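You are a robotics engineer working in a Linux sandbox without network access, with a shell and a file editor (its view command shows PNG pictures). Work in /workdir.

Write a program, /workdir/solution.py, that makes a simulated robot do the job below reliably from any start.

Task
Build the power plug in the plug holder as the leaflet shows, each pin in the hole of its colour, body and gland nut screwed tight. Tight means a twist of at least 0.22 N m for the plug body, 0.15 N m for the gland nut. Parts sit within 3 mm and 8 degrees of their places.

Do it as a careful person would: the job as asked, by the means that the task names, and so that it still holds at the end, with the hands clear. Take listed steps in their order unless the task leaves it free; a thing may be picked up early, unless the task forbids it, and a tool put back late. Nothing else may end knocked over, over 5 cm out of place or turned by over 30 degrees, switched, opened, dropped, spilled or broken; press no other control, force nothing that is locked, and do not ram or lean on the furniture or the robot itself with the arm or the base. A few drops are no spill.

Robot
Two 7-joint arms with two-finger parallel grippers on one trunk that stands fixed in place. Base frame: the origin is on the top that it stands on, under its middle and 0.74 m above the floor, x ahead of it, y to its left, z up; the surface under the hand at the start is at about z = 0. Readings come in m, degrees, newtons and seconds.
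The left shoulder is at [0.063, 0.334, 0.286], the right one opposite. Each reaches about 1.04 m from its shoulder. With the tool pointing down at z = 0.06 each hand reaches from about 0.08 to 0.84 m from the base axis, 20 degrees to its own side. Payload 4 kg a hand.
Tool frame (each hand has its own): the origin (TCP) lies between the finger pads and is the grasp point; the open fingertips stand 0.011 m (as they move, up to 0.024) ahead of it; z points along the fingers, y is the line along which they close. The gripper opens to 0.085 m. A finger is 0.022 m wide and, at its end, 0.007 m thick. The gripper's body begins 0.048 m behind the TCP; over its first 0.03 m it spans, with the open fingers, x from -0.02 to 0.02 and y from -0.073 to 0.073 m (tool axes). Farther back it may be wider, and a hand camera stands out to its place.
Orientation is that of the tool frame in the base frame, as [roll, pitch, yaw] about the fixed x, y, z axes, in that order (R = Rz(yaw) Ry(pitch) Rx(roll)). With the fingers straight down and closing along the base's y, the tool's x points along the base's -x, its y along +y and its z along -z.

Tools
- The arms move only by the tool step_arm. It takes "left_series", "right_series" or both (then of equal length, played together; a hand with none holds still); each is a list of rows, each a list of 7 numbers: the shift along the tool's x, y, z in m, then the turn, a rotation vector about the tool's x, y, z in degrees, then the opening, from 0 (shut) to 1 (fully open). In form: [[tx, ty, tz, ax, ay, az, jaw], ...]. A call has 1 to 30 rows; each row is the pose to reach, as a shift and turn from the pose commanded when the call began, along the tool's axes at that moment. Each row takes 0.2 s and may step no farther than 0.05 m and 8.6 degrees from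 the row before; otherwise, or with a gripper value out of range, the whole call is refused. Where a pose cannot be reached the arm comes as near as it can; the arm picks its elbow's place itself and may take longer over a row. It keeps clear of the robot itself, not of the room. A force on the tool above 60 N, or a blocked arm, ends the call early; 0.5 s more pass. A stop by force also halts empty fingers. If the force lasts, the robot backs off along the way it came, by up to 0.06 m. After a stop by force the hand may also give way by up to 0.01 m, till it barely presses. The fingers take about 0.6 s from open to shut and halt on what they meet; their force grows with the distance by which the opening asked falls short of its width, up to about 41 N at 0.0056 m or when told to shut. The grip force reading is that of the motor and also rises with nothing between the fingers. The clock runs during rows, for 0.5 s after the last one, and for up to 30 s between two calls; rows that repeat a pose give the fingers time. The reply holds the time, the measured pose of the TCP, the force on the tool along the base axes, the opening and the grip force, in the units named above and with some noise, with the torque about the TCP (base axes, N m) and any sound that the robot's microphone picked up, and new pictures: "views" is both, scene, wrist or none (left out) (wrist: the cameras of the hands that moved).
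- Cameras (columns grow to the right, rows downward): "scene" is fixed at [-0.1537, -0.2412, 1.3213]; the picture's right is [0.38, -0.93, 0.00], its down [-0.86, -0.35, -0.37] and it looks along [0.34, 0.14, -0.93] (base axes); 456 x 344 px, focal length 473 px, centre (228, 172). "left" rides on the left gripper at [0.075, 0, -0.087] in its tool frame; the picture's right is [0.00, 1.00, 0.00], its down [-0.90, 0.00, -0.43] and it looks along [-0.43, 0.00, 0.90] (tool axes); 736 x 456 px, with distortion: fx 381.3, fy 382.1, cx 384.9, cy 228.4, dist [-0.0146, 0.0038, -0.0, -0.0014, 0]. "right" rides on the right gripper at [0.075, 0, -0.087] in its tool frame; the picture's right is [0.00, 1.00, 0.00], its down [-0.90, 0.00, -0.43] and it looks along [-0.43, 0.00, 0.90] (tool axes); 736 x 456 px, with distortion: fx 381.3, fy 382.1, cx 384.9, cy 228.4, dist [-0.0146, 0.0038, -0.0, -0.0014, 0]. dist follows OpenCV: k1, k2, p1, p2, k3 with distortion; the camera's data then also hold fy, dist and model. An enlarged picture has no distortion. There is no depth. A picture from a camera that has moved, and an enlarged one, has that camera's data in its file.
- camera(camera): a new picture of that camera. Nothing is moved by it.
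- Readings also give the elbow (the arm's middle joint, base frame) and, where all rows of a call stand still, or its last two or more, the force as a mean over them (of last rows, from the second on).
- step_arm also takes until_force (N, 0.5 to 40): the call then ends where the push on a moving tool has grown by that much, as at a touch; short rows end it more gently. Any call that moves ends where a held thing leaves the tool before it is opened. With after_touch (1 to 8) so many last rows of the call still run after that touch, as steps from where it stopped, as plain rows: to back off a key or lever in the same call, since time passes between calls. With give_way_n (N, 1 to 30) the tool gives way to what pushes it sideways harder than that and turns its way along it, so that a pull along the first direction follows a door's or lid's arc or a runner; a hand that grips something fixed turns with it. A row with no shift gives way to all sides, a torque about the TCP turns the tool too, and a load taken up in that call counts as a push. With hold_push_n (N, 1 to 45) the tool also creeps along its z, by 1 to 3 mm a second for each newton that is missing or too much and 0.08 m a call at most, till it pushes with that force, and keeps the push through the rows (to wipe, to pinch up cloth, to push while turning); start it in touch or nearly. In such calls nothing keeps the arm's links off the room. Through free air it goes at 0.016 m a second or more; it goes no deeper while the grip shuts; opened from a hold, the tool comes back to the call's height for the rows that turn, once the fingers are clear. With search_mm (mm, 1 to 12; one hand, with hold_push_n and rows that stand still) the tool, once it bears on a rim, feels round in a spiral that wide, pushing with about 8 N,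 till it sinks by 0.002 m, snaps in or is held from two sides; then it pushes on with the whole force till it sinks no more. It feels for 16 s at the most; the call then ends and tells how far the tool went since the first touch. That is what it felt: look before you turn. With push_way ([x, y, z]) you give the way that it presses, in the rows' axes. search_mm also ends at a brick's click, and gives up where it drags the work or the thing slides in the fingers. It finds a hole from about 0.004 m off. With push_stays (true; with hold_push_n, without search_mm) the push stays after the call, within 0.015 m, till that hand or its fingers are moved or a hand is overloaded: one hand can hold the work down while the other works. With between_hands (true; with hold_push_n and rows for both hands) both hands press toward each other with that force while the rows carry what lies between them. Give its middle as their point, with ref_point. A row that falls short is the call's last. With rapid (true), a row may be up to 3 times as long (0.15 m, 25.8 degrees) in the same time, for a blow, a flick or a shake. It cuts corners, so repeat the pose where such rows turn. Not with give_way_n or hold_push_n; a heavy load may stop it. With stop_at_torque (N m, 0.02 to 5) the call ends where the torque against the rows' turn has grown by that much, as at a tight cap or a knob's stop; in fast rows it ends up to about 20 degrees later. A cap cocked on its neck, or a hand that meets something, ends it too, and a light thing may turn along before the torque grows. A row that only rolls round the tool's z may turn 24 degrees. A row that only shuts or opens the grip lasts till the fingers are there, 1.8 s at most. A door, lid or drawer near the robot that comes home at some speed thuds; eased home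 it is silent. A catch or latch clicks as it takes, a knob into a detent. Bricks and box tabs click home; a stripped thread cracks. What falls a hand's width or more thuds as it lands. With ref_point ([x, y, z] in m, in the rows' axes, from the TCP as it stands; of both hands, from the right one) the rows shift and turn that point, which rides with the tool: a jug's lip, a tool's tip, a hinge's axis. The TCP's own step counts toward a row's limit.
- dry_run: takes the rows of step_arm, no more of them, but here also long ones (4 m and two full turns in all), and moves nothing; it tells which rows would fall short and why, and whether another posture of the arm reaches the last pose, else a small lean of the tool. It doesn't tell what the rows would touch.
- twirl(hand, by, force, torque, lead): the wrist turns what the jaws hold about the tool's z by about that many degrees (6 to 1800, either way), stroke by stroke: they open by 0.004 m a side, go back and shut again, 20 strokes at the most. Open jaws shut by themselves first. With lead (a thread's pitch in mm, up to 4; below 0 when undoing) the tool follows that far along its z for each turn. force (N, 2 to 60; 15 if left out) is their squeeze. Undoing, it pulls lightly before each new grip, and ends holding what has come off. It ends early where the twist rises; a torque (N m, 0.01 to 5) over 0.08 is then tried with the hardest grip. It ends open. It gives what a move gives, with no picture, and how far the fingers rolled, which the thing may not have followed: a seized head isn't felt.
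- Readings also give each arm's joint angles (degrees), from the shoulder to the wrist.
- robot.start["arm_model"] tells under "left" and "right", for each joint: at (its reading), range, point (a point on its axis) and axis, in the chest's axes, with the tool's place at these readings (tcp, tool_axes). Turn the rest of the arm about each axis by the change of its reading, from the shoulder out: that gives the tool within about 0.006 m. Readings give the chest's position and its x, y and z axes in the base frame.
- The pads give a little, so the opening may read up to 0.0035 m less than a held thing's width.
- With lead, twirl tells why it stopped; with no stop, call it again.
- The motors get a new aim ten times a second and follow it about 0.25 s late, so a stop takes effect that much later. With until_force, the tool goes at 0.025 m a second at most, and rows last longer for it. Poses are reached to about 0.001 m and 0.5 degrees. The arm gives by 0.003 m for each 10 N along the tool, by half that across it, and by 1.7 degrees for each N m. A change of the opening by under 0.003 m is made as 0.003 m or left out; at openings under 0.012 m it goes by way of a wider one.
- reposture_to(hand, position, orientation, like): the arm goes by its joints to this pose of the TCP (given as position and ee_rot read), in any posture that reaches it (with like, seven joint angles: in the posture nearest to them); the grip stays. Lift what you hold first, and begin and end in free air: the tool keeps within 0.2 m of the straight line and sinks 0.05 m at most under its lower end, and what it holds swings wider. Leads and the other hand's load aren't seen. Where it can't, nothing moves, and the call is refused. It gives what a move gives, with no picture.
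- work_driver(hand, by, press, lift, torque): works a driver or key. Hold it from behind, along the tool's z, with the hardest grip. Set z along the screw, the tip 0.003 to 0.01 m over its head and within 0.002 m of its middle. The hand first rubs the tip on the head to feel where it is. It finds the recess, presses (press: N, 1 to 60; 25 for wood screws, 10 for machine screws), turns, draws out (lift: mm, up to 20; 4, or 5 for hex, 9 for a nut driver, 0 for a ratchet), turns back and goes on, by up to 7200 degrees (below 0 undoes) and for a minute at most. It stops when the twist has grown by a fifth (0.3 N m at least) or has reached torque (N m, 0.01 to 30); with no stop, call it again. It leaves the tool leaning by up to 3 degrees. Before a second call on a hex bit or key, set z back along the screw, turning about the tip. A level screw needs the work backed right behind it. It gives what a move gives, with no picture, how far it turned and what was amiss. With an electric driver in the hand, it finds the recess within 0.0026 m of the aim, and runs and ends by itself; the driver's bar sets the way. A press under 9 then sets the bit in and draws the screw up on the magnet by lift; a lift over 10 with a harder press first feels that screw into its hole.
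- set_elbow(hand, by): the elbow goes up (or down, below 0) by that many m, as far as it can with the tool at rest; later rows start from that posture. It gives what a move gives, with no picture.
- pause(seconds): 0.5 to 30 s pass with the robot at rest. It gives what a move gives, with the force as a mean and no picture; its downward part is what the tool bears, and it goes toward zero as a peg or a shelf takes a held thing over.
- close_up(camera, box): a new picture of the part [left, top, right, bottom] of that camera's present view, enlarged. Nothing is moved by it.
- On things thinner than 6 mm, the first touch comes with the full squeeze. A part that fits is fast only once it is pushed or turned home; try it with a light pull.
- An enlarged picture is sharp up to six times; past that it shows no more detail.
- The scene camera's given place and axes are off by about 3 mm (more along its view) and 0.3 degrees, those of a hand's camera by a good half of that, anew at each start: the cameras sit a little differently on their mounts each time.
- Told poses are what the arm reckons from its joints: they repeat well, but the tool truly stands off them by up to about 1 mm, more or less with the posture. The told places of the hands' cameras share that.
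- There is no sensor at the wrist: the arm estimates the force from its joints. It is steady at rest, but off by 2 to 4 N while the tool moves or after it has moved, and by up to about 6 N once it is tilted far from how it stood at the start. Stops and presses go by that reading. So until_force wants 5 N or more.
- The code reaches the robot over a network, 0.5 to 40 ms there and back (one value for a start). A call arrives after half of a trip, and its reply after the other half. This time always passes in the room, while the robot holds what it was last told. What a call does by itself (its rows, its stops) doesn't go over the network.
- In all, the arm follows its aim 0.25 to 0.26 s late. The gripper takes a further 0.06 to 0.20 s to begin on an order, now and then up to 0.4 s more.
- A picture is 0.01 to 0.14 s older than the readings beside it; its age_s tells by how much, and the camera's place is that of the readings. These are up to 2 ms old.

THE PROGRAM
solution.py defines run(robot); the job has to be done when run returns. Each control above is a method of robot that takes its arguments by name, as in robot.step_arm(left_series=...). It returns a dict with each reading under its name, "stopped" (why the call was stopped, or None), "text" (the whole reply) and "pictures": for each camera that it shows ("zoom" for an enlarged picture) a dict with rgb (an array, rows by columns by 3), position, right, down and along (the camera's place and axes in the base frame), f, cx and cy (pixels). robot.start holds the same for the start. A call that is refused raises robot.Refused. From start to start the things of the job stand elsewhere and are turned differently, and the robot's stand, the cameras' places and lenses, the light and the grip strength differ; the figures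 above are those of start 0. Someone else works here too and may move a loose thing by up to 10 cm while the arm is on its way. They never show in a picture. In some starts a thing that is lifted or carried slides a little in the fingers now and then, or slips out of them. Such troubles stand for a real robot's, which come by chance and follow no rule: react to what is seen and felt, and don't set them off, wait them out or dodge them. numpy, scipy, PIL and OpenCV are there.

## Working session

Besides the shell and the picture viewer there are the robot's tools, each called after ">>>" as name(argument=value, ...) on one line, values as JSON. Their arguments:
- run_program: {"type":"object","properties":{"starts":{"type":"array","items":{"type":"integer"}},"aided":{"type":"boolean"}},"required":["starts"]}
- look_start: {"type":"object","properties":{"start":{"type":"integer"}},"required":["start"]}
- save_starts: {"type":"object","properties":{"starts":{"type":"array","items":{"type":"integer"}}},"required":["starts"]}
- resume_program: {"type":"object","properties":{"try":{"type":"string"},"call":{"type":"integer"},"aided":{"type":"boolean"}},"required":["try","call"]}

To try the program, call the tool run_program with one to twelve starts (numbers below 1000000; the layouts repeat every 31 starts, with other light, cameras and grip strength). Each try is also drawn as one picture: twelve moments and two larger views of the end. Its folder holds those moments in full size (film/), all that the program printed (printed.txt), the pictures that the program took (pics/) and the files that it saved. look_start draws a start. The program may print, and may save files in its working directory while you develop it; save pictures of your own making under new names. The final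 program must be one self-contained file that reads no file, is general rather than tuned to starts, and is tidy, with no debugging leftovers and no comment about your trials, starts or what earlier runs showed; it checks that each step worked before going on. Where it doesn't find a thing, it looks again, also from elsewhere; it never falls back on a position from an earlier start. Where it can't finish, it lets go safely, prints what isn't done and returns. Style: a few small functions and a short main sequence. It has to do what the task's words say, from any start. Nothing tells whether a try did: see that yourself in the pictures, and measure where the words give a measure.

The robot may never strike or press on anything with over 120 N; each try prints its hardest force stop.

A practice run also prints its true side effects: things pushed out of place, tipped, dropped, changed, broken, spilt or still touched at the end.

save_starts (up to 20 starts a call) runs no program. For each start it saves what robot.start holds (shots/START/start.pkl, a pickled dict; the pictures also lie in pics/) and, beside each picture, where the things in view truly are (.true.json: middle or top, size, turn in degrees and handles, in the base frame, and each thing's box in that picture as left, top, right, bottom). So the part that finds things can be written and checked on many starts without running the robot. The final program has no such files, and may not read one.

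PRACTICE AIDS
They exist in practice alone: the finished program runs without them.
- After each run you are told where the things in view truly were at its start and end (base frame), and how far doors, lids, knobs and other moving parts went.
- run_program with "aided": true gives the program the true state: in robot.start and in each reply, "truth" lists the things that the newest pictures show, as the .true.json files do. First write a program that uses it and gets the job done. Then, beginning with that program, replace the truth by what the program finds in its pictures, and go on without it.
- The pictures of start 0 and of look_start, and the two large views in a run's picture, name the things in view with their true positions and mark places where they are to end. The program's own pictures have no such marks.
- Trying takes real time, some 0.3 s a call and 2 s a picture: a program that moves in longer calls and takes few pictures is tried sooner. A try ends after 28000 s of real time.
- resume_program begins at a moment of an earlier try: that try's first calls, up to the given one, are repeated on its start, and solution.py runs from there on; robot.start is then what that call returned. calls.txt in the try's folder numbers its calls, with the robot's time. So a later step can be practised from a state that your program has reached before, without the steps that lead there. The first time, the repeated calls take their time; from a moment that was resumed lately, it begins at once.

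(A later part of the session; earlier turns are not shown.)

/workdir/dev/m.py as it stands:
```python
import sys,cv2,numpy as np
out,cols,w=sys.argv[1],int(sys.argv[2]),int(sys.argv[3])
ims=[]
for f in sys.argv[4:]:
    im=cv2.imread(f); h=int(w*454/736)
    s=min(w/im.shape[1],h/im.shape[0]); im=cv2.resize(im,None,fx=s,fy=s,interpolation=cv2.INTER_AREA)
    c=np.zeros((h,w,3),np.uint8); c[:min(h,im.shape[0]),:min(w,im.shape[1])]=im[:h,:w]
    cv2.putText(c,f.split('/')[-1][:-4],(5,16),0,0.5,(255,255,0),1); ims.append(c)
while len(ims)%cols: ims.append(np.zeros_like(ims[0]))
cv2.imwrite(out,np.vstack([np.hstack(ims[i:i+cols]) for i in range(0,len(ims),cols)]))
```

>>> run_program(starts=[0], aided=true)

```text
start 0: the program ran to its end; ended at 69 s after 65 calls; force stops 0; side effects: pp stock is still touched; picture: runs/006_start0/film.png
truly, at the start (base frame, m): plug shell middle [0.262, 0.005, 0.032], turned 169.0 degrees; contact carrier middle [0.109, 0.142, 0.015], turned 171.0 degrees; green contact pin middle [0.23, -0.248, 0.049], turned -90.0 degrees; brown contact pin middle [0.23, -0.134, 0.048], turned -90.0 degrees; black contact pin middle [0.23, -0.286, 0.048], turned -90.0 degrees; grey contact pin middle [0.23, -0.172, 0.048], turned -90.0 degrees; blue contact pin middle [0.23, -0.21, 0.048], turned -90.0 degrees; pin retainer middle [0.408, 0.107, 0.006], turned -23.0 degrees; sealing ring middle [0.109, 0.029, 0.004], turned 86.0 degrees; clamping cage middle [0.447, -0.342, 0.012], turned -158.0 degrees; cable grommet middle [0.403, -0.171, 0.013], turned -177.0 degrees; plug body middle [0.317, 0.335, 0.03], turned 155.0 degrees; gland nut middle [0.103, -0.141, 0.017], turned -160.0 degrees; leaflet middle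 [0.594, 0.055, 0.133], turned -94.0 degrees; parts carton middle [0.605, -0.34, 0.075], turned -92.0 degrees
truly, at the end (base frame, m): plug shell middle [0.262, 0.005, 0.032], turned 169.0 degrees; contact carrier middle [0.109, 0.142, 0.015], turned 171.0 degrees; green contact pin middle [0.23, -0.248, 0.049], turned -90.0 degrees; brown contact pin middle [0.23, -0.134, 0.048], turned -90.0 degrees; black contact pin middle [0.23, -0.286, 0.048], turned -90.0 degrees; grey contact pin middle [0.23, -0.172, 0.048], turned -90.0 degrees; blue contact pin middle [0.23, -0.21, 0.048], turned -90.0 degrees; pin retainer middle [0.408, 0.107, 0.006], turned -23.0 degrees; sealing ring middle [0.109, 0.029, 0.004], turned 86.0 degrees; clamping cage middle [0.447, -0.342, 0.012], turned -158.0 degrees; cable grommet middle [0.403, -0.171, 0.013], turned -177.0 degrees; plug body middle [0.317, 0.335, 0.03], turned 155.0 degrees; gland nut middle [0.103, -0.141, 0.017], turned -160.0 degrees; leaflet middle [0.594, 0.055, 0.133], turned -94.0 degrees; parts carton middle [0.612, 0.465, 0.075], turned -86.0 degrees; parts carton middle [0.622, -0.341, 0.075], turned -91.0 degrees
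e_rot', 'left_ft_force', 'left_torque', 'left_opening', 'left_finger_force', 'left_joint angles', 'left_elbow', 'right_position', 'right_ee_rot', 'right_ft_force', 'right_torque', 'right_opening', 'right_finger_force', 'right_joint angles', 'right_elbow', "left joints allow a turn about the tool's z of", 'chest position', 'chest axes', 'truth', 'pictures']
3.7 [0.3611, 0.0545, 0.2997] [-179.9, 0.1, 179.9] [1.0, -1.1, 1.1] 1.2157623767852783
4.8 [0.3611, 0.0545, 0.2997] [-179.9, 0.1, 179.9] [0.9, -0.9, 1.2] 1.4383037090301514
5.8 [0.3611, 0.0545, 0.2997] [-179.9, 0.1, 179.9] [0.9, -1.2, 1.2] 1.662574291229248
6.8 [0.3611, 0.0545, 0.2997] [-179.9, 0.1, 179.9] [0.8, -1.2, 1.2] 2.1353189945220947
8.3 [0.3596, 0.0552, 0.2998] [-179.9, 0.1, 179.9] [0.3, -0.6, 1.1] 2.4876155853271484
9.1 [0.3597, 0.0552, 0.2997] [-179.9, 0.1, 179.9] [0.1, -0.9, 1.0] 2.681295156478882
9.8 [0.3597, 0.0553, 0.2996] [-179.9, 0.1, 179.4] [0.8, -0.6, 0.4] 2.879822254180908
10.5 [0.3586, 0.0548, 0.3008] [-179.9, 0.1, 179.4] [0.3, -0.6, 1.2] 3.077223300933838
pins_side [274, 84, 502, 313] (454, 736, 3) 755.5 [0.2493, -0.153, 0.1274] [-180.0, 39.2, 69.9]
6.74951171875
nut_side [339, 149, 430, 240] (454, 736, 3) 1905.4 [0.1636, -0.07, 0.1312] [-179.8, 34.4, 50.2]
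9.221800565719604
grommet_side [351, 161, 417, 228] (454, 736, 3) 2591.4 [0.3646, -0.0654, 0.1093] [179.8, 44.7, 109.9]
11.833949565887451
cage_side [357, 167, 412, 223] (454, 736, 3) 3095.5 [0.393, -0.1939, 0.1295] [180.0, 44.6, 110.0]
13.825517892837524
shell_side [209, 0, 411, 171] (454, 736, 3) 1007.8 [0.2908, 0.0135, 0.1357] [-180.0, 41.1, 103.1]
16.449392557144165
holder_side [329, 126, 475, 272] (454, 736, 3) 1187.0 [0.2015, 0.0085, 0.1695] [179.5, 31.7, -110.9]
21.039908409118652
carrier_side [338, 149, 427, 238] (454, 736, 3) 1947.3 [0.1821, 0.0152, 0.1457] [179.9, 39.6, -60.0]
23.46795344352722
ring_side [332, 143, 438, 249] (454, 736, 3) 1636.0 [0.1703, -0.0431, 0.1186] [-179.9, 34.0, -50.2]
25.85674476623535
ret_side [324, 142, 431, 249] (454, 736, 3) 1620.4 [0.3713, 0.0108, 0.1102] [179.7, 39.8, -109.6]
28.16091561317444
body_side [415, 209, 519, 312] (454, 736, 3) 1680.6 [0.3341, 0.0983, 0.1345] [179.7, 39.4, -105.6]
30.19062566757202
hand_side [271, 228, 496, 453] (454, 736, 3) 766.6 [0.3606, -0.1013, 0.3] [-179.9, 60.2, -89.8]
hand_front [271, 230, 496, 455] (454, 736, 3) 766.6 [0.3607, -0.1008, 0.2997] [180.0, 59.9, -90.0]
pole [614, 0, 736, 245] (454, 736, 3) 698.2 [0.3491, -0.0824, 0.2997] [-173.8, 55.3, -68.9]
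```

```bash
cd /workdir/runs/006_start0; head -3 printed.txt | cut -c1-1500; grep -n stopped printed.txt | cut -c1-200 | tail -n +4; python3 ../../dev/m.py ../../dev/b.png 3 660 pins_side.png nut_side.png grommet_side.png cage_side.png shell_side.png holder_side.png carrier_side.png ring_side.png ret_side.png body_side.png hand_side.png hand_front.png
```

```text
{'stopped': None, 'text': "left hand would fall short: row 1, 2 (row 1: the arm would meet the robot's body; short by 0.18 m and 0.0 degrees; no clear posture reaches the last pose from here; it does with the tool turned by [-30.0, 0.0, 0.0] degrees about the base axes)", 'left hand would fall short': "row 1, 2 (row 1: the arm would meet the robot's body; short by 0.18 m and 0.0 degrees; no clear posture reaches the last pose from here; it does with the tool turned by [-30.0, 0.0, 0.0] degrees about the base axes)", 'truth': [{'name': 'plug shell', 'centre': [0.262, 0.005, 0.032], 'size': [0.059, 0.062, 0.064], 'yaw': 169.0, 'tilt': 0, 'foot_top_z': [0.0, 0.064]}, {'name': 'contact carrier', 'centre': [0.109, 0.142, 0.015], 'size': [0.045, 0.047, 0.03], 'yaw': 171.0, 'tilt': 0, 'foot_top_z': [0.0, 0.03]}, {'name': 'green contact pin', 'centre': [0.23, -0.248, 0.049], 'size': [0.013, 0.013, 0.085], 'yaw': -90.0, 'tilt': 0, 'foot_top_z': [0.006, 0.091]}, {'name': 'brown contact pin', 'centre': [0.23, -0.134, 0.048], 'size': [0.013, 0.013, 0.083], 'yaw': -90.0, 'tilt': 0, 'foot_top_z': [0.006, 0.089]}, {'name': 'black contact pin', 'centre': [0.23, -0.286, 0.048], 'size': [0.013, 0.013, 0.083], 'yaw': -90.0, 'tilt': 0, 'foot_top_z': [0.006, 0.089]}, {'name': 'grey contact pin', 'centre': [0.23, -0.172, 0.048], 'size': [0.013, 0.013, 0.083], 'yaw': -90.0, 'tilt': 0, 'foot_top_z': [0.006, 0.089]}, {'name': 'blue contact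 pin', 'centre': [0.23, -0.21, 0.048], 'size': [0.013, 0.013, 
{'stopped': None, 'text': 'every row is in reach', 'every row is in reach': '', 'truth': [{'name': 'plug shell', 'centre': [0.262, 0.005, 0.032], 'size': [0.059, 0.062, 0.064], 'yaw': 169.0, 'tilt': 0, 'foot_top_z': [0.0, 0.064]}, {'name': 'contact carrier', 'centre': [0.109, 0.142, 0.015], 'size': [0.045, 0.047, 0.03], 'yaw': 171.0, 'tilt': 0, 'foot_top_z': [0.0, 0.03]}, {'name': 'green contact pin', 'centre': [0.23, -0.248, 0.049], 'size': [0.013, 0.013, 0.085], 'yaw': -90.0, 'tilt': 0, 'foot_top_z': [0.006, 0.091]}, {'name': 'brown contact pin', 'centre': [0.23, -0.134, 0.048], 'size': [0.013, 0.013, 0.083], 'yaw': -90.0, 'tilt': 0, 'foot_top_z': [0.006, 0.089]}, {'name': 'black contact pin', 'centre': [0.23, -0.286, 0.048], 'size': [0.013, 0.013, 0.083], 'yaw': -90.0, 'tilt': 0, 'foot_top_z': [0.006, 0.089]}, {'name': 'grey contact pin', 'centre': [0.23, -0.172, 0.048], 'size': [0.013, 0.013, 0.083], 'yaw': -90.0, 'tilt': 0, 'foot_top_z': [0.006, 0.089]}, {'name': 'blue contact pin', 'centre': [0.23, -0.21, 0.048], 'size': [0.013, 0.013, 0.083], 'yaw': -90.0, 'tilt': 0, 'foot_top_z': [0.006, 0.089]}, {'name': 'pin retainer', 'centre': [0.408, 0.107, 0.006], 'size': [0.048, 0.048, 0.012], 'yaw': -23.0, 'tilt': 0, 'foot_top_z': [0.0, 0.012]}, {'name': 'sealing ring', 'centre': [0.109, 0.029, 0.004], 'size': [0.059, 0.059, 0.008], 'yaw': 86.0, 'tilt': 0, 'foot_top_z': [0.0, 0.008]}, {'name': 'clamping cage', 'centre': [0.447, -0.342, 0.012], 'size': [0.028, 0.028, 0.024], 'y
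{'stopped': None, 'text': 'every row is in reach', 'every row is in reach': '', 'truth': [{'name': 'plug shell', 'centre': [0.262, 0.005, 0.032], 'size': [0.059, 0.062, 0.064], 'yaw': 169.0, 'tilt': 0, 'foot_top_z': [0.0, 0.064]}, {'name': 'contact carrier', 'centre': [0.109, 0.142, 0.015], 'size': [0.045, 0.047, 0.03], 'yaw': 171.0, 'tilt': 0, 'foot_top_z': [0.0, 0.03]}, {'name': 'green contact pin', 'centre': [0.23, -0.248, 0.049], 'size': [0.013, 0.013, 0.085], 'yaw': -90.0, 'tilt': 0, 'foot_top_z': [0.006, 0.091]}, {'name': 'brown contact pin', 'centre': [0.23, -0.134, 0.048], 'size': [0.013, 0.013, 0.083], 'yaw': -90.0, 'tilt': 0, 'foot_top_z': [0.006, 0.089]}, {'name': 'black contact pin', 'centre': [0.23, -0.286, 0.048], 'size': [0.013, 0.013, 0.083], 'yaw': -90.0, 'tilt': 0, 'foot_top_z': [0.006, 0.089]}, {'name': 'grey contact pin', 'centre': [0.23, -0.172, 0.048], 'size': [0.013, 0.013, 0.083], 'yaw': -90.0, 'tilt': 0, 'foot_top_z': [0.006, 0.089]}, {'name': 'blue contact pin', 'centre': [0.23, -0.21, 0.048], 'size': [0.013, 0.013, 0.083], 'yaw': -90.0, 'tilt': 0, 'foot_top_z': [0.006, 0.089]}, {'name': 'pin retainer', 'centre': [0.408, 0.107, 0.006], 'size': [0.048, 0.048, 0.012], 'yaw': -23.0, 'tilt': 0, 'foot_top_z': [0.0, 0.012]}, {'name': 'sealing ring', 'centre': [0.109, 0.029, 0.004], 'size': [0.059, 0.059, 0.008], 'yaw': 86.0, 'tilt': 0, 'foot_top_z': [0.0, 0.008]}, {'name': 'clamping cage', 'centre': [0.447, -0.342, 0.012], 'size': [0.028, 0.028, 0.024], 'y
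4:[0.3611, 0.0546, 0.2996] [-179.9, 0.1, 179.9] 0.9866645336151123 ['stopped', 'text', 'time', 'left_position', 'left_ee_rot', 'left_ft_force', 'left_torque', 'left_opening', 'left_finger_force', 'lef
```

View /workdir/dev/b.png

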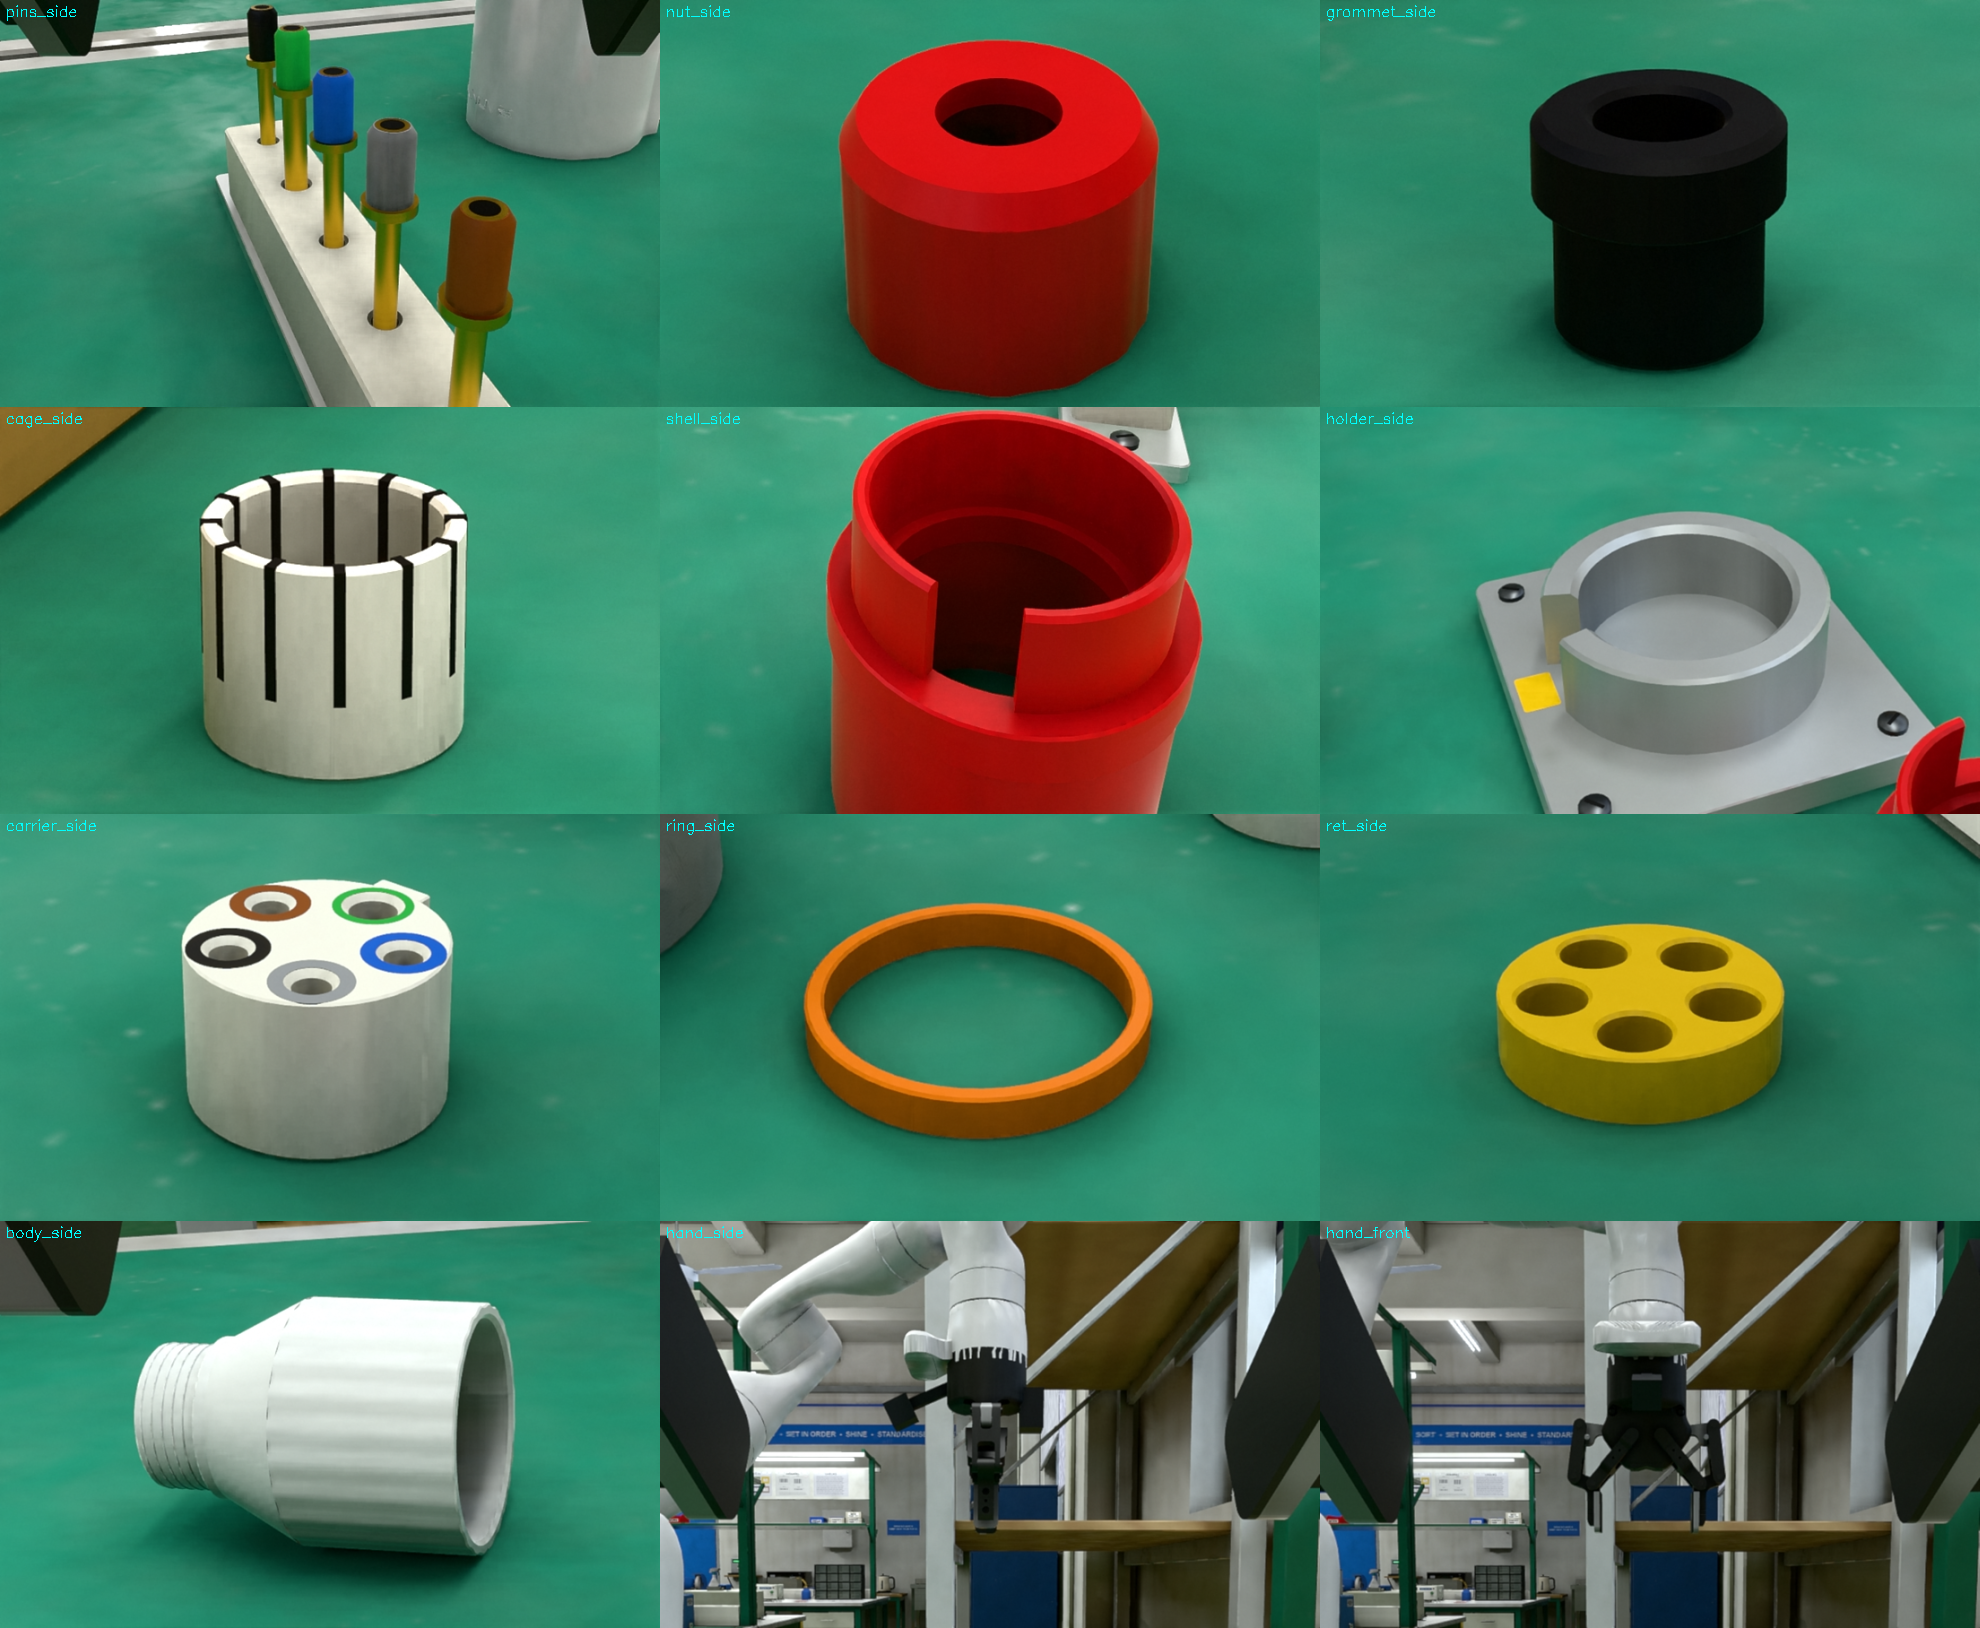

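View /workdir/runs/006_start0/film.png

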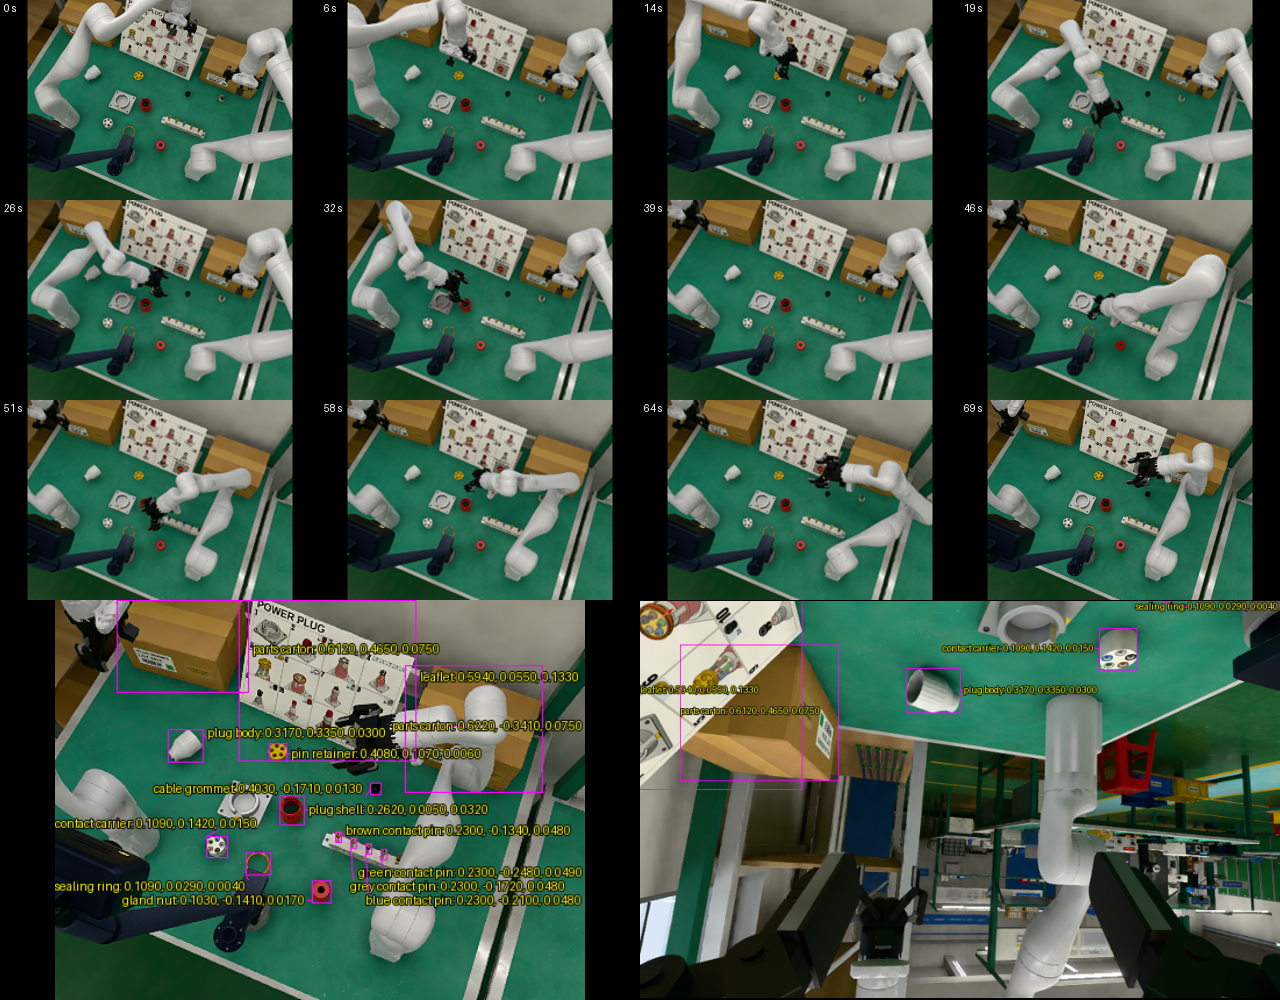

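```bash
cd /workdir; cat > dev/kin.py <<'E'
import numpy as np, cv2, pickle, time
from scipy.spatial.transform import Rotation

def frame(position=(0, 0, 0), rotation=np.eye(3)):
    pose = np.eye(4)
    pose[:3, :3], pose[:3, 3] = rotation, position
    return pose

def turn(axis, degrees):
    return Rotation.from_euler(axis, degrees, degrees=True).as_matrix()

def pointing(yaw=0.0, lean=0.0):
    return turn("z", yaw) @ turn("y", 180 - lean)

class Chain:
    def __init__(self, model, chest):
        self.at = np.radians(model["at"])
        self.low, self.high = np.radians(model["range"]).T
        self.points = np.array(model["point"]) + chest
        self.axes = np.array(model["axis"]) / np.linalg.norm(model["axis"], axis=1)[:, None]
        self.tool = frame(np.array(model["tcp"]) + chest, Rotation.from_matrix(np.array(model["tool_axes"]).T).as_matrix())

    def forward(self, q):
        q = np.atleast_2d(q)
        rot, shift = np.tile(np.eye(3), (len(q), 1, 1)), np.zeros((len(q), 3))
        points, axes = [], []
        for i in range(7):
            points.append(rot @ self.points[i] + shift)
            axes.append(rot @ self.axes[i])
            k = np.cross(np.eye(3), self.axes[i])
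            a = (q[:, i] - self.at[i])[:, None, None]
            rot = rot @ (np.eye(3) + np.sin(a) * k + (1 - np.cos(a)) * (k @ k))
            shift = points[-1] - rot @ self.points[i]
        tool = np.tile(np.eye(4), (len(q), 1, 1))
        tool[:, :3, :3], tool[:, :3, 3] = rot @ self.tool[:3, :3], rot @ self.tool[:3, 3] + shift
        return np.stack(points, 1), np.stack(axes, 1), tool

    def solve(self, goal, q, rounds=30):
        q = np.array(np.atleast_2d(q), float)
        goal = np.broadcast_to(goal, (len(q), 4, 4))
        for _ in range(rounds):
            points, axes, tool = self.forward(q)
            miss = np.hstack([goal[:, :3, 3] - tool[:, :3, 3], 0.3 * Rotation.from_matrix(goal[:, :3, :3] @ tool[:, :3, :3].transpose(0, 2, 1)).as_rotvec()])
            jac = np.concatenate([np.cross(axes, tool[:, None, :3, 3] - points), 0.3 * axes], 2)
            step = (jac @ np.linalg.solve(jac.transpose(0, 2, 1) @ jac + 1e-4 * np.eye(6), miss[..., None]))[..., 0]
            q = np.clip(q + step / np.maximum(1, np.abs(step).max(1, keepdims=True) / 0.4), self.low + 0.05, self.high - 0.05)
        return q, np.linalg.norm(miss, axis=1) < 1e-3

def told(r,h):
    return frame(r[h+'_position'],turn('xyz',r[h+'_ee_rot']))
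def diff(a,b):
    return np.round(np.r_[(b[:3,3]-a[:3,3])*1000,Rotation.from_matrix(b[:3,:3]@a[:3,:3].T).as_rotvec(degrees=True)],2)
class H:
    def __init__(s,robot,h):
        s.robot=robot;s.h=h;s.r=robot.start;s.aim=told(s.r,h);s.jaw=1
        s.chain=Chain(s.r['arm_model'][h],np.array(s.r['chest position']))
    def q(s): return np.radians(s.r[s.h+'_joint angles'])
    def pose(s): return told(s.r,s.h)
    def move(s,goal,step=0.04,hold=0,**kw):
        d=np.linalg.inv(s.aim)@goal; rv=Rotation.from_matrix(d[:3,:3]).as_rotvec(degrees=True)
        n=int(min(30-hold,max(np.ceil(np.linalg.norm(d[:3,3])/step),np.ceil(np.linalg.norm(rv)/8),1)))
        rows=[list(d[:3,3]*(i+1)/n)+list(rv*(i+1)/n)+[s.jaw] for i in range(n)]
        rows+=rows[-1:]*hold
        s.r=s.robot.step_arm(**{s.h+'_series':rows},views='none',**kw); s.aim=goal.copy()
        if s.r['stopped']: print('stopped',s.r['stopped']); s.aim=s.pose()
        return s.r
    def repost(s,goal,q):
        s.r=s.robot.reposture_to(hand=s.h,position=list(goal[:3,3]),orientation=list(Rotation.from_matrix(goal[:3,:3]).as_euler('xyz',degrees=True)),like=list(np.degrees(q)))
        s.aim=goal.copy()
    def show(s,tag=''):
        print(tag,s.r['time'],'err',diff(s.aim,s.pose()),'q',s.r[s.h+'_joint angles'],'F',s.r[s.h+'_ft_force'])
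np.set_printoptions(suppress=True,linewidth=200,precision=4)
E
cat dev/kin.py > solution.py; cat >> solution.py <<'E'
def run(robot):
    L=H(robot,'left'); R=H(robot,'right')
    def best(A,goal):
        rng=np.random.default_rng(0)
        q,ok=A.chain.solve(goal,rng.uniform(A.chain.low,A.chain.high,(300,7))*0.7)
        q=q[ok]; el=A.chain.forward(q)[0][:,3,2]
        c=-el*10+np.abs(q-A.q()).sum(1)*0.1
        return q[c.argmin()]
    g=frame([0.35,0.5,0.3],pointing(0)); q=best(L,g); print(np.degrees(q)); L.repost(g,q); L.show('rep'); print(L.r['text'][:300])
    g=frame([0.235,0.145,0.25],pointing(0)); q=best(R,g); print(np.degrees(q)); R.repost(g,q); R.show('rep')
    print('fk',diff(R.chain.forward(R.q())[2][0],R.pose()))
    R.r=robot.pause(seconds=0.5); R.show('pause')
    for rep in range(2):
        for z in (0.22,0.20,0.19,0.18,0.175,0.17,0.165,0.16,0.25):
            R.move(frame([0.235,0.145,z],pointing(0))); R.show(f'z {z}')
    R.move(frame([0.235,0.145,0.17],pointing(0)),hold=2); R.show('go')
    for i in range(1,9):
        R.move(frame([0.235+0.0003*i,0.145,0.17],pointing(0))); R.show(f'x {i*.3:.1f}')
    for i in range(1,9):
        R.move(frame([0.235+0.0024,0.145+0.0003*i,0.17],pointing(0))); R.show(f'y {i*.3:.1f}')
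    for i in range(1,5):
        R.move(frame([0.235+0.0024,0.145+0.0024,0.17],pointing(0))); R.show(f'same')
    for i in range(1,5):
        R.move(frame([0.235+0.0024,0.145+0.0024,0.17],pointing(0.3*i))); R.show(f'yaw {i*.3:.1f}')
    g=frame([0.235,0.145,0.17],pointing(0))
    R.repost(g,R.q()); R.show('rep small')
    g=frame([0.245,0.145,0.17],pointing(0))
    R.repost(g,R.q()); R.show('rep small')
    q,ok=R.chain.solve(g,R.q()+np.array([0.5,0,-0.7,0,0,0,0])); print(np.degrees(q),ok)
    R.repost(g,q[0]); R.show('rep elbow')
    for z in (0.15,0.12,0.17,0.12,0.17):
        R.move(frame([0.245,0.145,z],pointing(0))); R.show(f'z {z}')
E
```

```text
(no output)
```

>>> run_program(starts=[0])

```text
start 0: the program ran to its end; ended at 61 s after 54 calls; force stops 0; side effects: none; picture: runs/007_start0/film.png
truly, at the start (base frame, m): plug shell middle [0.262, 0.005, 0.032], turned 169.0 degrees; contact carrier middle [0.109, 0.142, 0.015], turned 171.0 degrees; green contact pin middle [0.23, -0.248, 0.049], turned -90.0 degrees; brown contact pin middle [0.23, -0.134, 0.048], turned -90.0 degrees; black contact pin middle [0.23, -0.286, 0.048], turned -90.0 degrees; grey contact pin middle [0.23, -0.172, 0.048], turned -90.0 degrees; blue contact pin middle [0.23, -0.21, 0.048], turned -90.0 degrees; pin retainer middle [0.408, 0.107, 0.006], turned -23.0 degrees; sealing ring middle [0.109, 0.029, 0.004], turned 86.0 degrees; clamping cage middle [0.447, -0.342, 0.012], turned -158.0 degrees; cable grommet middle [0.403, -0.171, 0.013], turned -177.0 degrees; plug body middle [0.317, 0.335, 0.03], turned 155.0 degrees; gland nut middle [0.103, -0.141, 0.017], turned -160.0 degrees; leaflet middle [0.594, 0.055, 0.133], turned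 -94.0 degrees; parts carton middle [0.605, -0.34, 0.075], turned -92.0 degrees
truly, at the end (base frame, m): plug shell middle [0.262, 0.005, 0.032], turned 169.0 degrees; contact carrier middle [0.109, 0.142, 0.015], turned 171.0 degrees; brown contact pin middle [0.23, -0.134, 0.048], turned -90.0 degrees; pin retainer middle [0.408, 0.107, 0.006], turned -23.0 degrees; sealing ring middle [0.109, 0.029, 0.004], turned 86.0 degrees; clamping cage middle [0.447, -0.342, 0.012], turned -158.0 degrees; cable grommet middle [0.403, -0.171, 0.013], turned -177.0 degrees; plug body middle [0.317, 0.335, 0.03], turned 155.0 degrees; gland nut middle [0.103, -0.141, 0.017], turned -160.0 degrees; parts carton middle [0.605, 0.46, 0.075], turned -87.0 degrees; leaflet middle [0.594, 0.055, 0.133], turned -94.0 degrees
 [73.8, 33.8, 7.0, 86.2, -4.3, 60.2, 114.1] F [0.5, 1.1, -0.2]
y 1.2 44.5 err [ 0.4 -0.5 -0.3  0.1 -0.2  0. ] q [73.8, 33.7, 7.0, 86.2, -4.3, 60.2, 114.1] F [0.5, 1.0, -0.3]
y 1.5 45.2 err [-0.3  0.3 -0.2  0.1 -0.2  0. ] q [73.9, 33.9, 7.0, 86.0, -4.3, 60.3, 114.0] F [1.2, 0.9, -1.5]
y 1.8 46.0 err [-0.2  0.  -0.2  0.1 -0.2  0. ] q [73.9, 33.8, 7.0, 86.0, -4.3, 60.3, 114.0] F [1.1, 0.7, -1.6]
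y 2.1 46.7 err [-0.2 -0.3 -0.1  0.1 -0.2  0. ] q [73.9, 33.8, 7.0, 86.0, -4.3, 60.3, 114.0] F [1.3, 0.8, -1.6]
y 2.4 47.5 err [-0.6  0.3 -0.3  0.1 -0.2  0. ] q [74.0, 33.9, 7.0, 85.9, -4.3, 60.3, 113.9] F [1.4, 0.2, -0.7]
same 48.2 err [-0.5  0.3 -0.4  0.1 -0.2  0. ] q [74.0, 33.9, 7.0, 85.9, -4.3, 60.3, 113.9] F [1.5, 0.2, -0.7]
same 49.0 err [-0.5  0.3 -0.3  0.1 -0.2  0. ] q [74.0, 33.9, 7.0, 85.9, -4.3, 60.3, 113.9] F [1.5, 0.2, -0.7]
same 49.7 err [-0.5  0.3 -0.3  0.1 -0.2  0. ] q [74.0, 33.9, 7.0, 85.9, -4.3, 60.3, 113.9] F [1.5, 0.1, -0.8]
same 50.4 err [-0.5  0.3 -0.3  0.1 -0.2  0. ] q [74.0, 33.9, 7.0, 85.9, -4.3, 60.3, 113.9] F [1.4, 0.2, -0.7]
yaw 0.3 51.2 err [-0.7  0.3 -0.4  0.1 -0.2  0.1] q [73.9, 33.9, 6.9, 85.9, -4.2, 60.3, 114.3] F [1.6, 0.0, -1.1]
yaw 0.6 51.9 err [-0.5  0.3 -0.3  0.1 -0.2 -0.1] q [73.9, 33.9, 6.8, 85.9, -4.2, 60.3, 114.4] F [1.7, -0.1, -1.0]
yaw 0.9 52.6 err [-0.5  0.2 -0.4  0.1 -0.2  0.1] q [73.8, 33.9, 6.7, 85.9, -4.1, 60.3, 114.8] F [1.7, -0.2, -0.3]
yaw 1.2 53.4 err [-0.5  0.2 -0.4  0.1 -0.2 -0.2] q [73.8, 33.9, 6.7, 85.9, -4.1, 60.3, 114.8] F [1.7, -0.2, -0.3]
rep small 54.2 err [ 0.1  0.   0.7  0.1 -0.2  0. ] q [74.0, 33.5, 6.9, 86.4, -4.2, 60.2, 113.8] F [2.0, -0.4, -1.1]
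rep small 55.0 err [-0.3  0.2 -0.3 -0.  -0.2 -0.1] q [72.9, 34.1, 6.7, 85.6, -4.2, 60.5, 114.7] F [0.6, -1.5, -0.2]
[[ 64.482   34.4565  -6.6856  85.1639   4.3326  60.641  107.8735]] [ True]
rep elbow 56.4 err [-0.2 -0.2 -0.2 -0.1  0.2  0. ] q [63.5, 34.6, -8.2, 85.0, 5.2, 60.8, 107.2] F [1.0, -0.1, 1.2]
z 0.15 57.1 err [ 0.   0.  -0.2 -0.1  0.2  0. ] q [63.5, 36.1, -8.2, 86.5, 5.5, 58.0, 106.9] F [-0.3, -1.2, 2.5]
z 0.12 57.9 err [ 0.   0.2  0.3 -0.1  0.1  0. ] q [63.5, 38.4, -8.2, 88.5, 6.2, 53.7, 106.3] F [0.1, -0.4, 0.2]
z 0.17 58.8 err [ 0.6  0.3  0.   0.   0.2 -0.1] q [62.8, 34.7, -9.3, 84.9, 5.9, 60.9, 106.6] F [-0.4, -1.7, -1.2]
z 0.12 59.8 err [ 0.   0.  -0.6 -0.2  0.2 -0.1] q [63.8, 38.5, -7.7, 88.6, 5.8, 53.6, 106.6] F [-0.3, -1.2, 0.7]
z 0.17 60.7 err [-0.3  0.   0.4  0.   0.1 -0.1] q [63.1, 34.6, -8.8, 85.0, 5.6, 60.8, 106.8] F [1.8, -1.9, -0.1]
```

```bash
cd /workdir/runs/007_start0; head -42 printed.txt | cut -c1-150
```

```text
[  -4.5875    4.7406   28.5176  103.4865   -2.3746   72.3615 -146.2674]
rep 15.3 err [ 0.1  0.3  0.1  0.  -0.1  0.2] q [-4.5, 4.8, 28.7, 103.4, -2.4, 72.4, -146.3] F [0.6, -0.3, 1.1]
time: 15.3
left_position: [0.3501, 0.5003, 0.3001]
left_ee_rot: [180.0, 0.1, -179.8]
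left_ft_force: [0.6, -0.3, 1.1]
left_torque: [0.12, 0.09, 0.04]
left_opening: 0.0851
left_finger_force: 0.0
left_joint angles: [-4.5, 4.8, 28.7, 103.4, -2.4, 72.4, -146.3]
left_elbow: [0.0971, 0.3389, 0.7048]
right_
[ 76.2825  29.2987  10.9434  78.2659  -5.5753  72.9667 114.9305]
rep 19.1 err [-0.3  0.2  0.   0.  -0.2 -0. ] q [74.4, 29.2, 7.6, 78.2, -3.7, 72.8, 113.3] F [2.0, -2.4, 1.4]
fk [ 0.05  0.01 -0.16  0.01 -0.03  0.04]
pause 20.2 err [-0.5  0.3  0.   0.1 -0.2  0. ] q [74.4, 29.1, 7.6, 78.3, -3.7, 72.7, 113.3] F [1.9, -2.5, 1.4]
z 0.22 20.9 err [ 0.3  0.   0.2  0.1 -0.2 -0.1] q [74.0, 30.5, 7.0, 81.7, -3.6, 67.9, 113.3] F [0.4, -2.2, 0.8]
z 0.2 21.6 err [-0.3 -0.6 -0.5 -0.  -0.2 -0.1] q [73.8, 31.7, 6.5, 83.8, -3.6, 64.7, 113.3] F [-0.1, -1.6, 2.2]
z 0.19 22.4 err [ 0.1  0.   0.3  0.  -0.2 -0. ] q [73.6, 32.2, 6.3, 84.7, -3.6, 63.2, 113.3] F [-1.9, -0.7, 1.8]
z 0.18 23.1 err [ 0.  -0.4 -0.3 -0.  -0.2 -0.1] q [73.5, 32.9, 6.1, 85.6, -3.5, 61.6, 113.2] F [0.2, -0.9, 0.7]
z 0.175 23.9 err [-0.2  0.   0.   0.1 -0.2  0. ] q [73.5, 33.2, 6.0, 86.0, -3.5, 60.8, 113.2] F [0.2, -1.4, 1.3]
z 0.17 24.6 err [ 0.   0.2  0.2  0.  -0.2 -0. ] q [73.4, 33.6, 5.9, 86.4, -3.5, 60.1, 113.2] F [0.5, -0.6, 1.1]
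z 0.165 25.4 err [ 0.1  0.1 -0.2  0.1 -0.2  0. ] q [73.3, 33.9, 5.8, 86.9, -3.5, 59.2, 113.2] F [1.2, -0.5, 2.0]
z 0.16 26.1 err [ 0.  -0.2  0.1 -0.  -0.2 -0.1] q [73.3, 34.2, 5.7, 87.2, -3.5, 58.6, 113.2] F [1.6, -1.2, 1.0]
z 0.25 27.2 err [-0.1 -0.3  0.4  0.1 -0.2  0. ] q [74.2, 29.1, 7.3, 78.3, -3.5, 72.7, 113.2] F [0.1, 1.2, 0.5]
z 0.22 28.0 err [ 0.7  0.2 -0.1  0.1 -0.2  0. ] q [73.8, 30.6, 6.6, 81.6, -3.4, 67.9, 113.2] F [-0.1, -2.4, 0.5]
z 0.2 28.7 err [-0.5  0.1  0.5  0.1 -0.2  0. ] q [73.6, 31.6, 6.2, 83.7, -3.4, 64.8, 113.1] F [2.6, -1.0, 0.2]
z 0.19 29.4 err [ 0.1 -0.5 -0.2  0.1 -0.2  0. ] q [73.4, 32.2, 6.0, 84.8, -3.4, 63.0, 113.1] F [0.8, 0.4, 1.6]
z 0.18 30.2 err [-0.3 -0.3 -0.7 -0.  -0.2 -0.1] q [73.3, 32.9, 5.8, 85.7, -3.3, 61.5, 113.0] F [0.2, -0.4, 2.3]
z 0.175 30.9 err [ 0.   0.1  0.2  0.1 -0.2  0. ] q [73.2, 33.2, 5.6, 86.0, -3.3, 60.8, 113.1] F [1.3, -0.9, 1.5]
z 0.17 31.7 err [ 0.1  0.3 -0.2 -0.  -0.2 -0.1] q [73.2, 33.6, 5.5, 86.3, -3.3, 60.1, 113.1] F [1.0, -0.7, 1.2]
z 0.165 32.4 err [ 0.2  0.4  0.2  0.  -0.2 -0. ] q [74.0, 34.0, 6.9, 86.8, -4.2, 59.4, 113.8] F [0.3, -0.9, 1.0]
z 0.16 33.1 err [-0.6 -0.2 -0.1  0.  -0.2 -0. ] q [74.0, 34.2, 6.7, 87.3, -4.2, 58.5, 113.8] F [0.7, -0.6, 1.0]
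z 0.25 34.3 err [ 0.  -0.3  0.1  0.1 -0.2 -0.1] q [74.1, 29.1, 7.2, 78.4, -3.5, 72.6, 113.2] F [0.7, 0.3, -1.7]
go 35.6 err [-0.2 -0.5 -0.3  0.1 -0.2  0. ] q [73.2, 33.5, 5.5, 86.6, -3.3, 59.9, 113.1] F [-0.1, 1.2, 0.6]
x 0.3 36.4 err [-0.5 -0.5 -0.1  0.1 -0.2  0. ] q [73.2, 33.5, 5.5, 86.6, -3.3, 59.9, 113.1] F [-0.2, 1.1, 0.7]
x 0.6 37.1 err [ 0.2 -0.1 -0.4  0.  -0.2 -0. ] q [74.1, 33.6, 7.1, 86.4, -4.3, 60.1, 114.0] F [0.9, 1.4, 0.4]
x 0.9 37.9 err [-0.1 -0.1 -0.3  0.1 -0.2  0. ] q [74.0, 33.6, 7.1, 86.4, -4.3, 60.1, 114.0] F [0.9, 1.4, 0.6]
x 1.2 38.6 err [-0.4 -0.1 -0.3  0.1 -0.2  0. ] q [74.0, 33.6, 7.1, 86.4, -4.3, 60.1, 114.0] F [0.9, 1.5, 0.5]
x 1.5 39.3 err [ 0.2  0.4 -0.2  0.1 -0.2  0. ] q [73.9, 33.7, 7.0, 86.3, -4.3, 60.1, 114.0] F [-0.3, 1.3, 0.1]
x 1.8 40.1 err [-0.2  0.4 -0.3  0.1 -0.2  0. ] q [73.9, 33.7, 7.0, 86.3, -4.3, 60.1, 114.0] F [-0.4, 1.4, 0.0]
x 2.1 40.8 err [-0.5  0.4 -0.2  0.1 -0.2  0. ] q [73.9, 33.7, 7.0, 86.3, -4.3, 60.1, 114.0] F [-0.3, 1.3, 0.1]
```

```bash
cd /workdir; cat >> dev/kin.py <<'E'
def best(A,goal,w=0.3):
    rng=np.random.default_rng(0)
    q,ok=A.chain.solve(goal,np.vstack([A.q(),rng.uniform(A.chain.low,A.chain.high,(200,7))*0.7]))
    q=q[ok]; el=A.chain.forward(q)[0][:,3,2]
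    return q[(-el*10+np.abs(q-A.q()).sum(1)*w).argmin()]
def goto(A,goal): A.repost(goal,best(A,goal))
def zoom(A,X,size,name,cam=None):
    cam=cam or A
    cam.r=cam.robot.pause(seconds=0.5)
    T=cam.pose(); Rc=T[:3,:3]@np.array([[0,1,0],[-0.903,0,-0.43],[-0.43,0,0.903]]).T
    d=Rc.T@(np.array(X)-(T@[0.075,0,-0.087,1])[:3]); u,v=384.9+381.3*d[0]/d[2],228.4+382.1*d[1]/d[2]; s=size*381.3/d[2]
    box=[int(max(0,u-s)),int(max(0,v-s)),int(min(736,u+s)),int(min(456,v+s))]
    r=cam.robot.close_up(camera=cam.h,box=box); z=dict(r['pictures']['zoom'])
    z['tool']=T; z['opening']=A.r[A.h+'_opening']; z['other']=told(cam.r,A.h); z['hand']=cam.h
    pickle.dump(z,open(name+'.pkl','wb')); cv2.imwrite(name+'.png',z['rgb'][::-1,::-1,::-1])
    return z
E
cat dev/kin.py > solution.py; cat >> solution.py <<'E'
def run(robot):
    L=H(robot,'left'); R=H(robot,'right')
    X=[0.24,0.14,0.015]
    for A in (L,R):
        A.r=robot.pause(seconds=0.5)
        goto(A,frame([0.24,0.14,0.25],pointing(0)))
        for z in (0.2,0.11):
            for yaw in ((-60,30,120,210) if z==0.2 else (210,120,30,-60)):
                goto(A,frame([0.24,0.14,z],pointing(yaw-(150 if A is L else 120)))); A.show(f'{z} {yaw}')
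                zoom(A,X,0.065,f'cal_{A.h}_{z}_{yaw}')
        A.move(frame([0.24,0.14,0.25],A.aim[:3,:3]))
        goto(A,frame([0.33,0.42 if A is L else -0.12,0.25],pointing(0)))
        for j in (1,0.6,0.15):
            A.jaw=j; A.move(A.aim,hold=4)
            p=dict(robot.camera(camera=A.h)['pictures'][A.h]); p['tool']=A.pose(); p['opening']=A.r[A.h+'_opening']
            pickle.dump(p,open(f'fing_{A.h}_{j}.pkl','wb')); cv2.imwrite(f'fing_{A.h}_{j}.png',p['rgb'][:,:,::-1]); print(j,p['opening'])
        A.jaw=1; A.move(A.aim,hold=3)
    goto(L,frame([0.33,0.2,0.15],pointing(90)))
    goto(R,frame([0.33,0.0,0.2],pointing(90,45)))
    for j in (1,0.7,0.53,0.33,0.12,0):
        L.jaw=j; L.move(L.aim,hold=4); print(j,L.r['left_opening'],L.r['left_finger_force'])
        zoom(L,[0.33,0.2,0.16],0.05,f'tip_{j}',cam=R)
E
```

```text
(no output)
```

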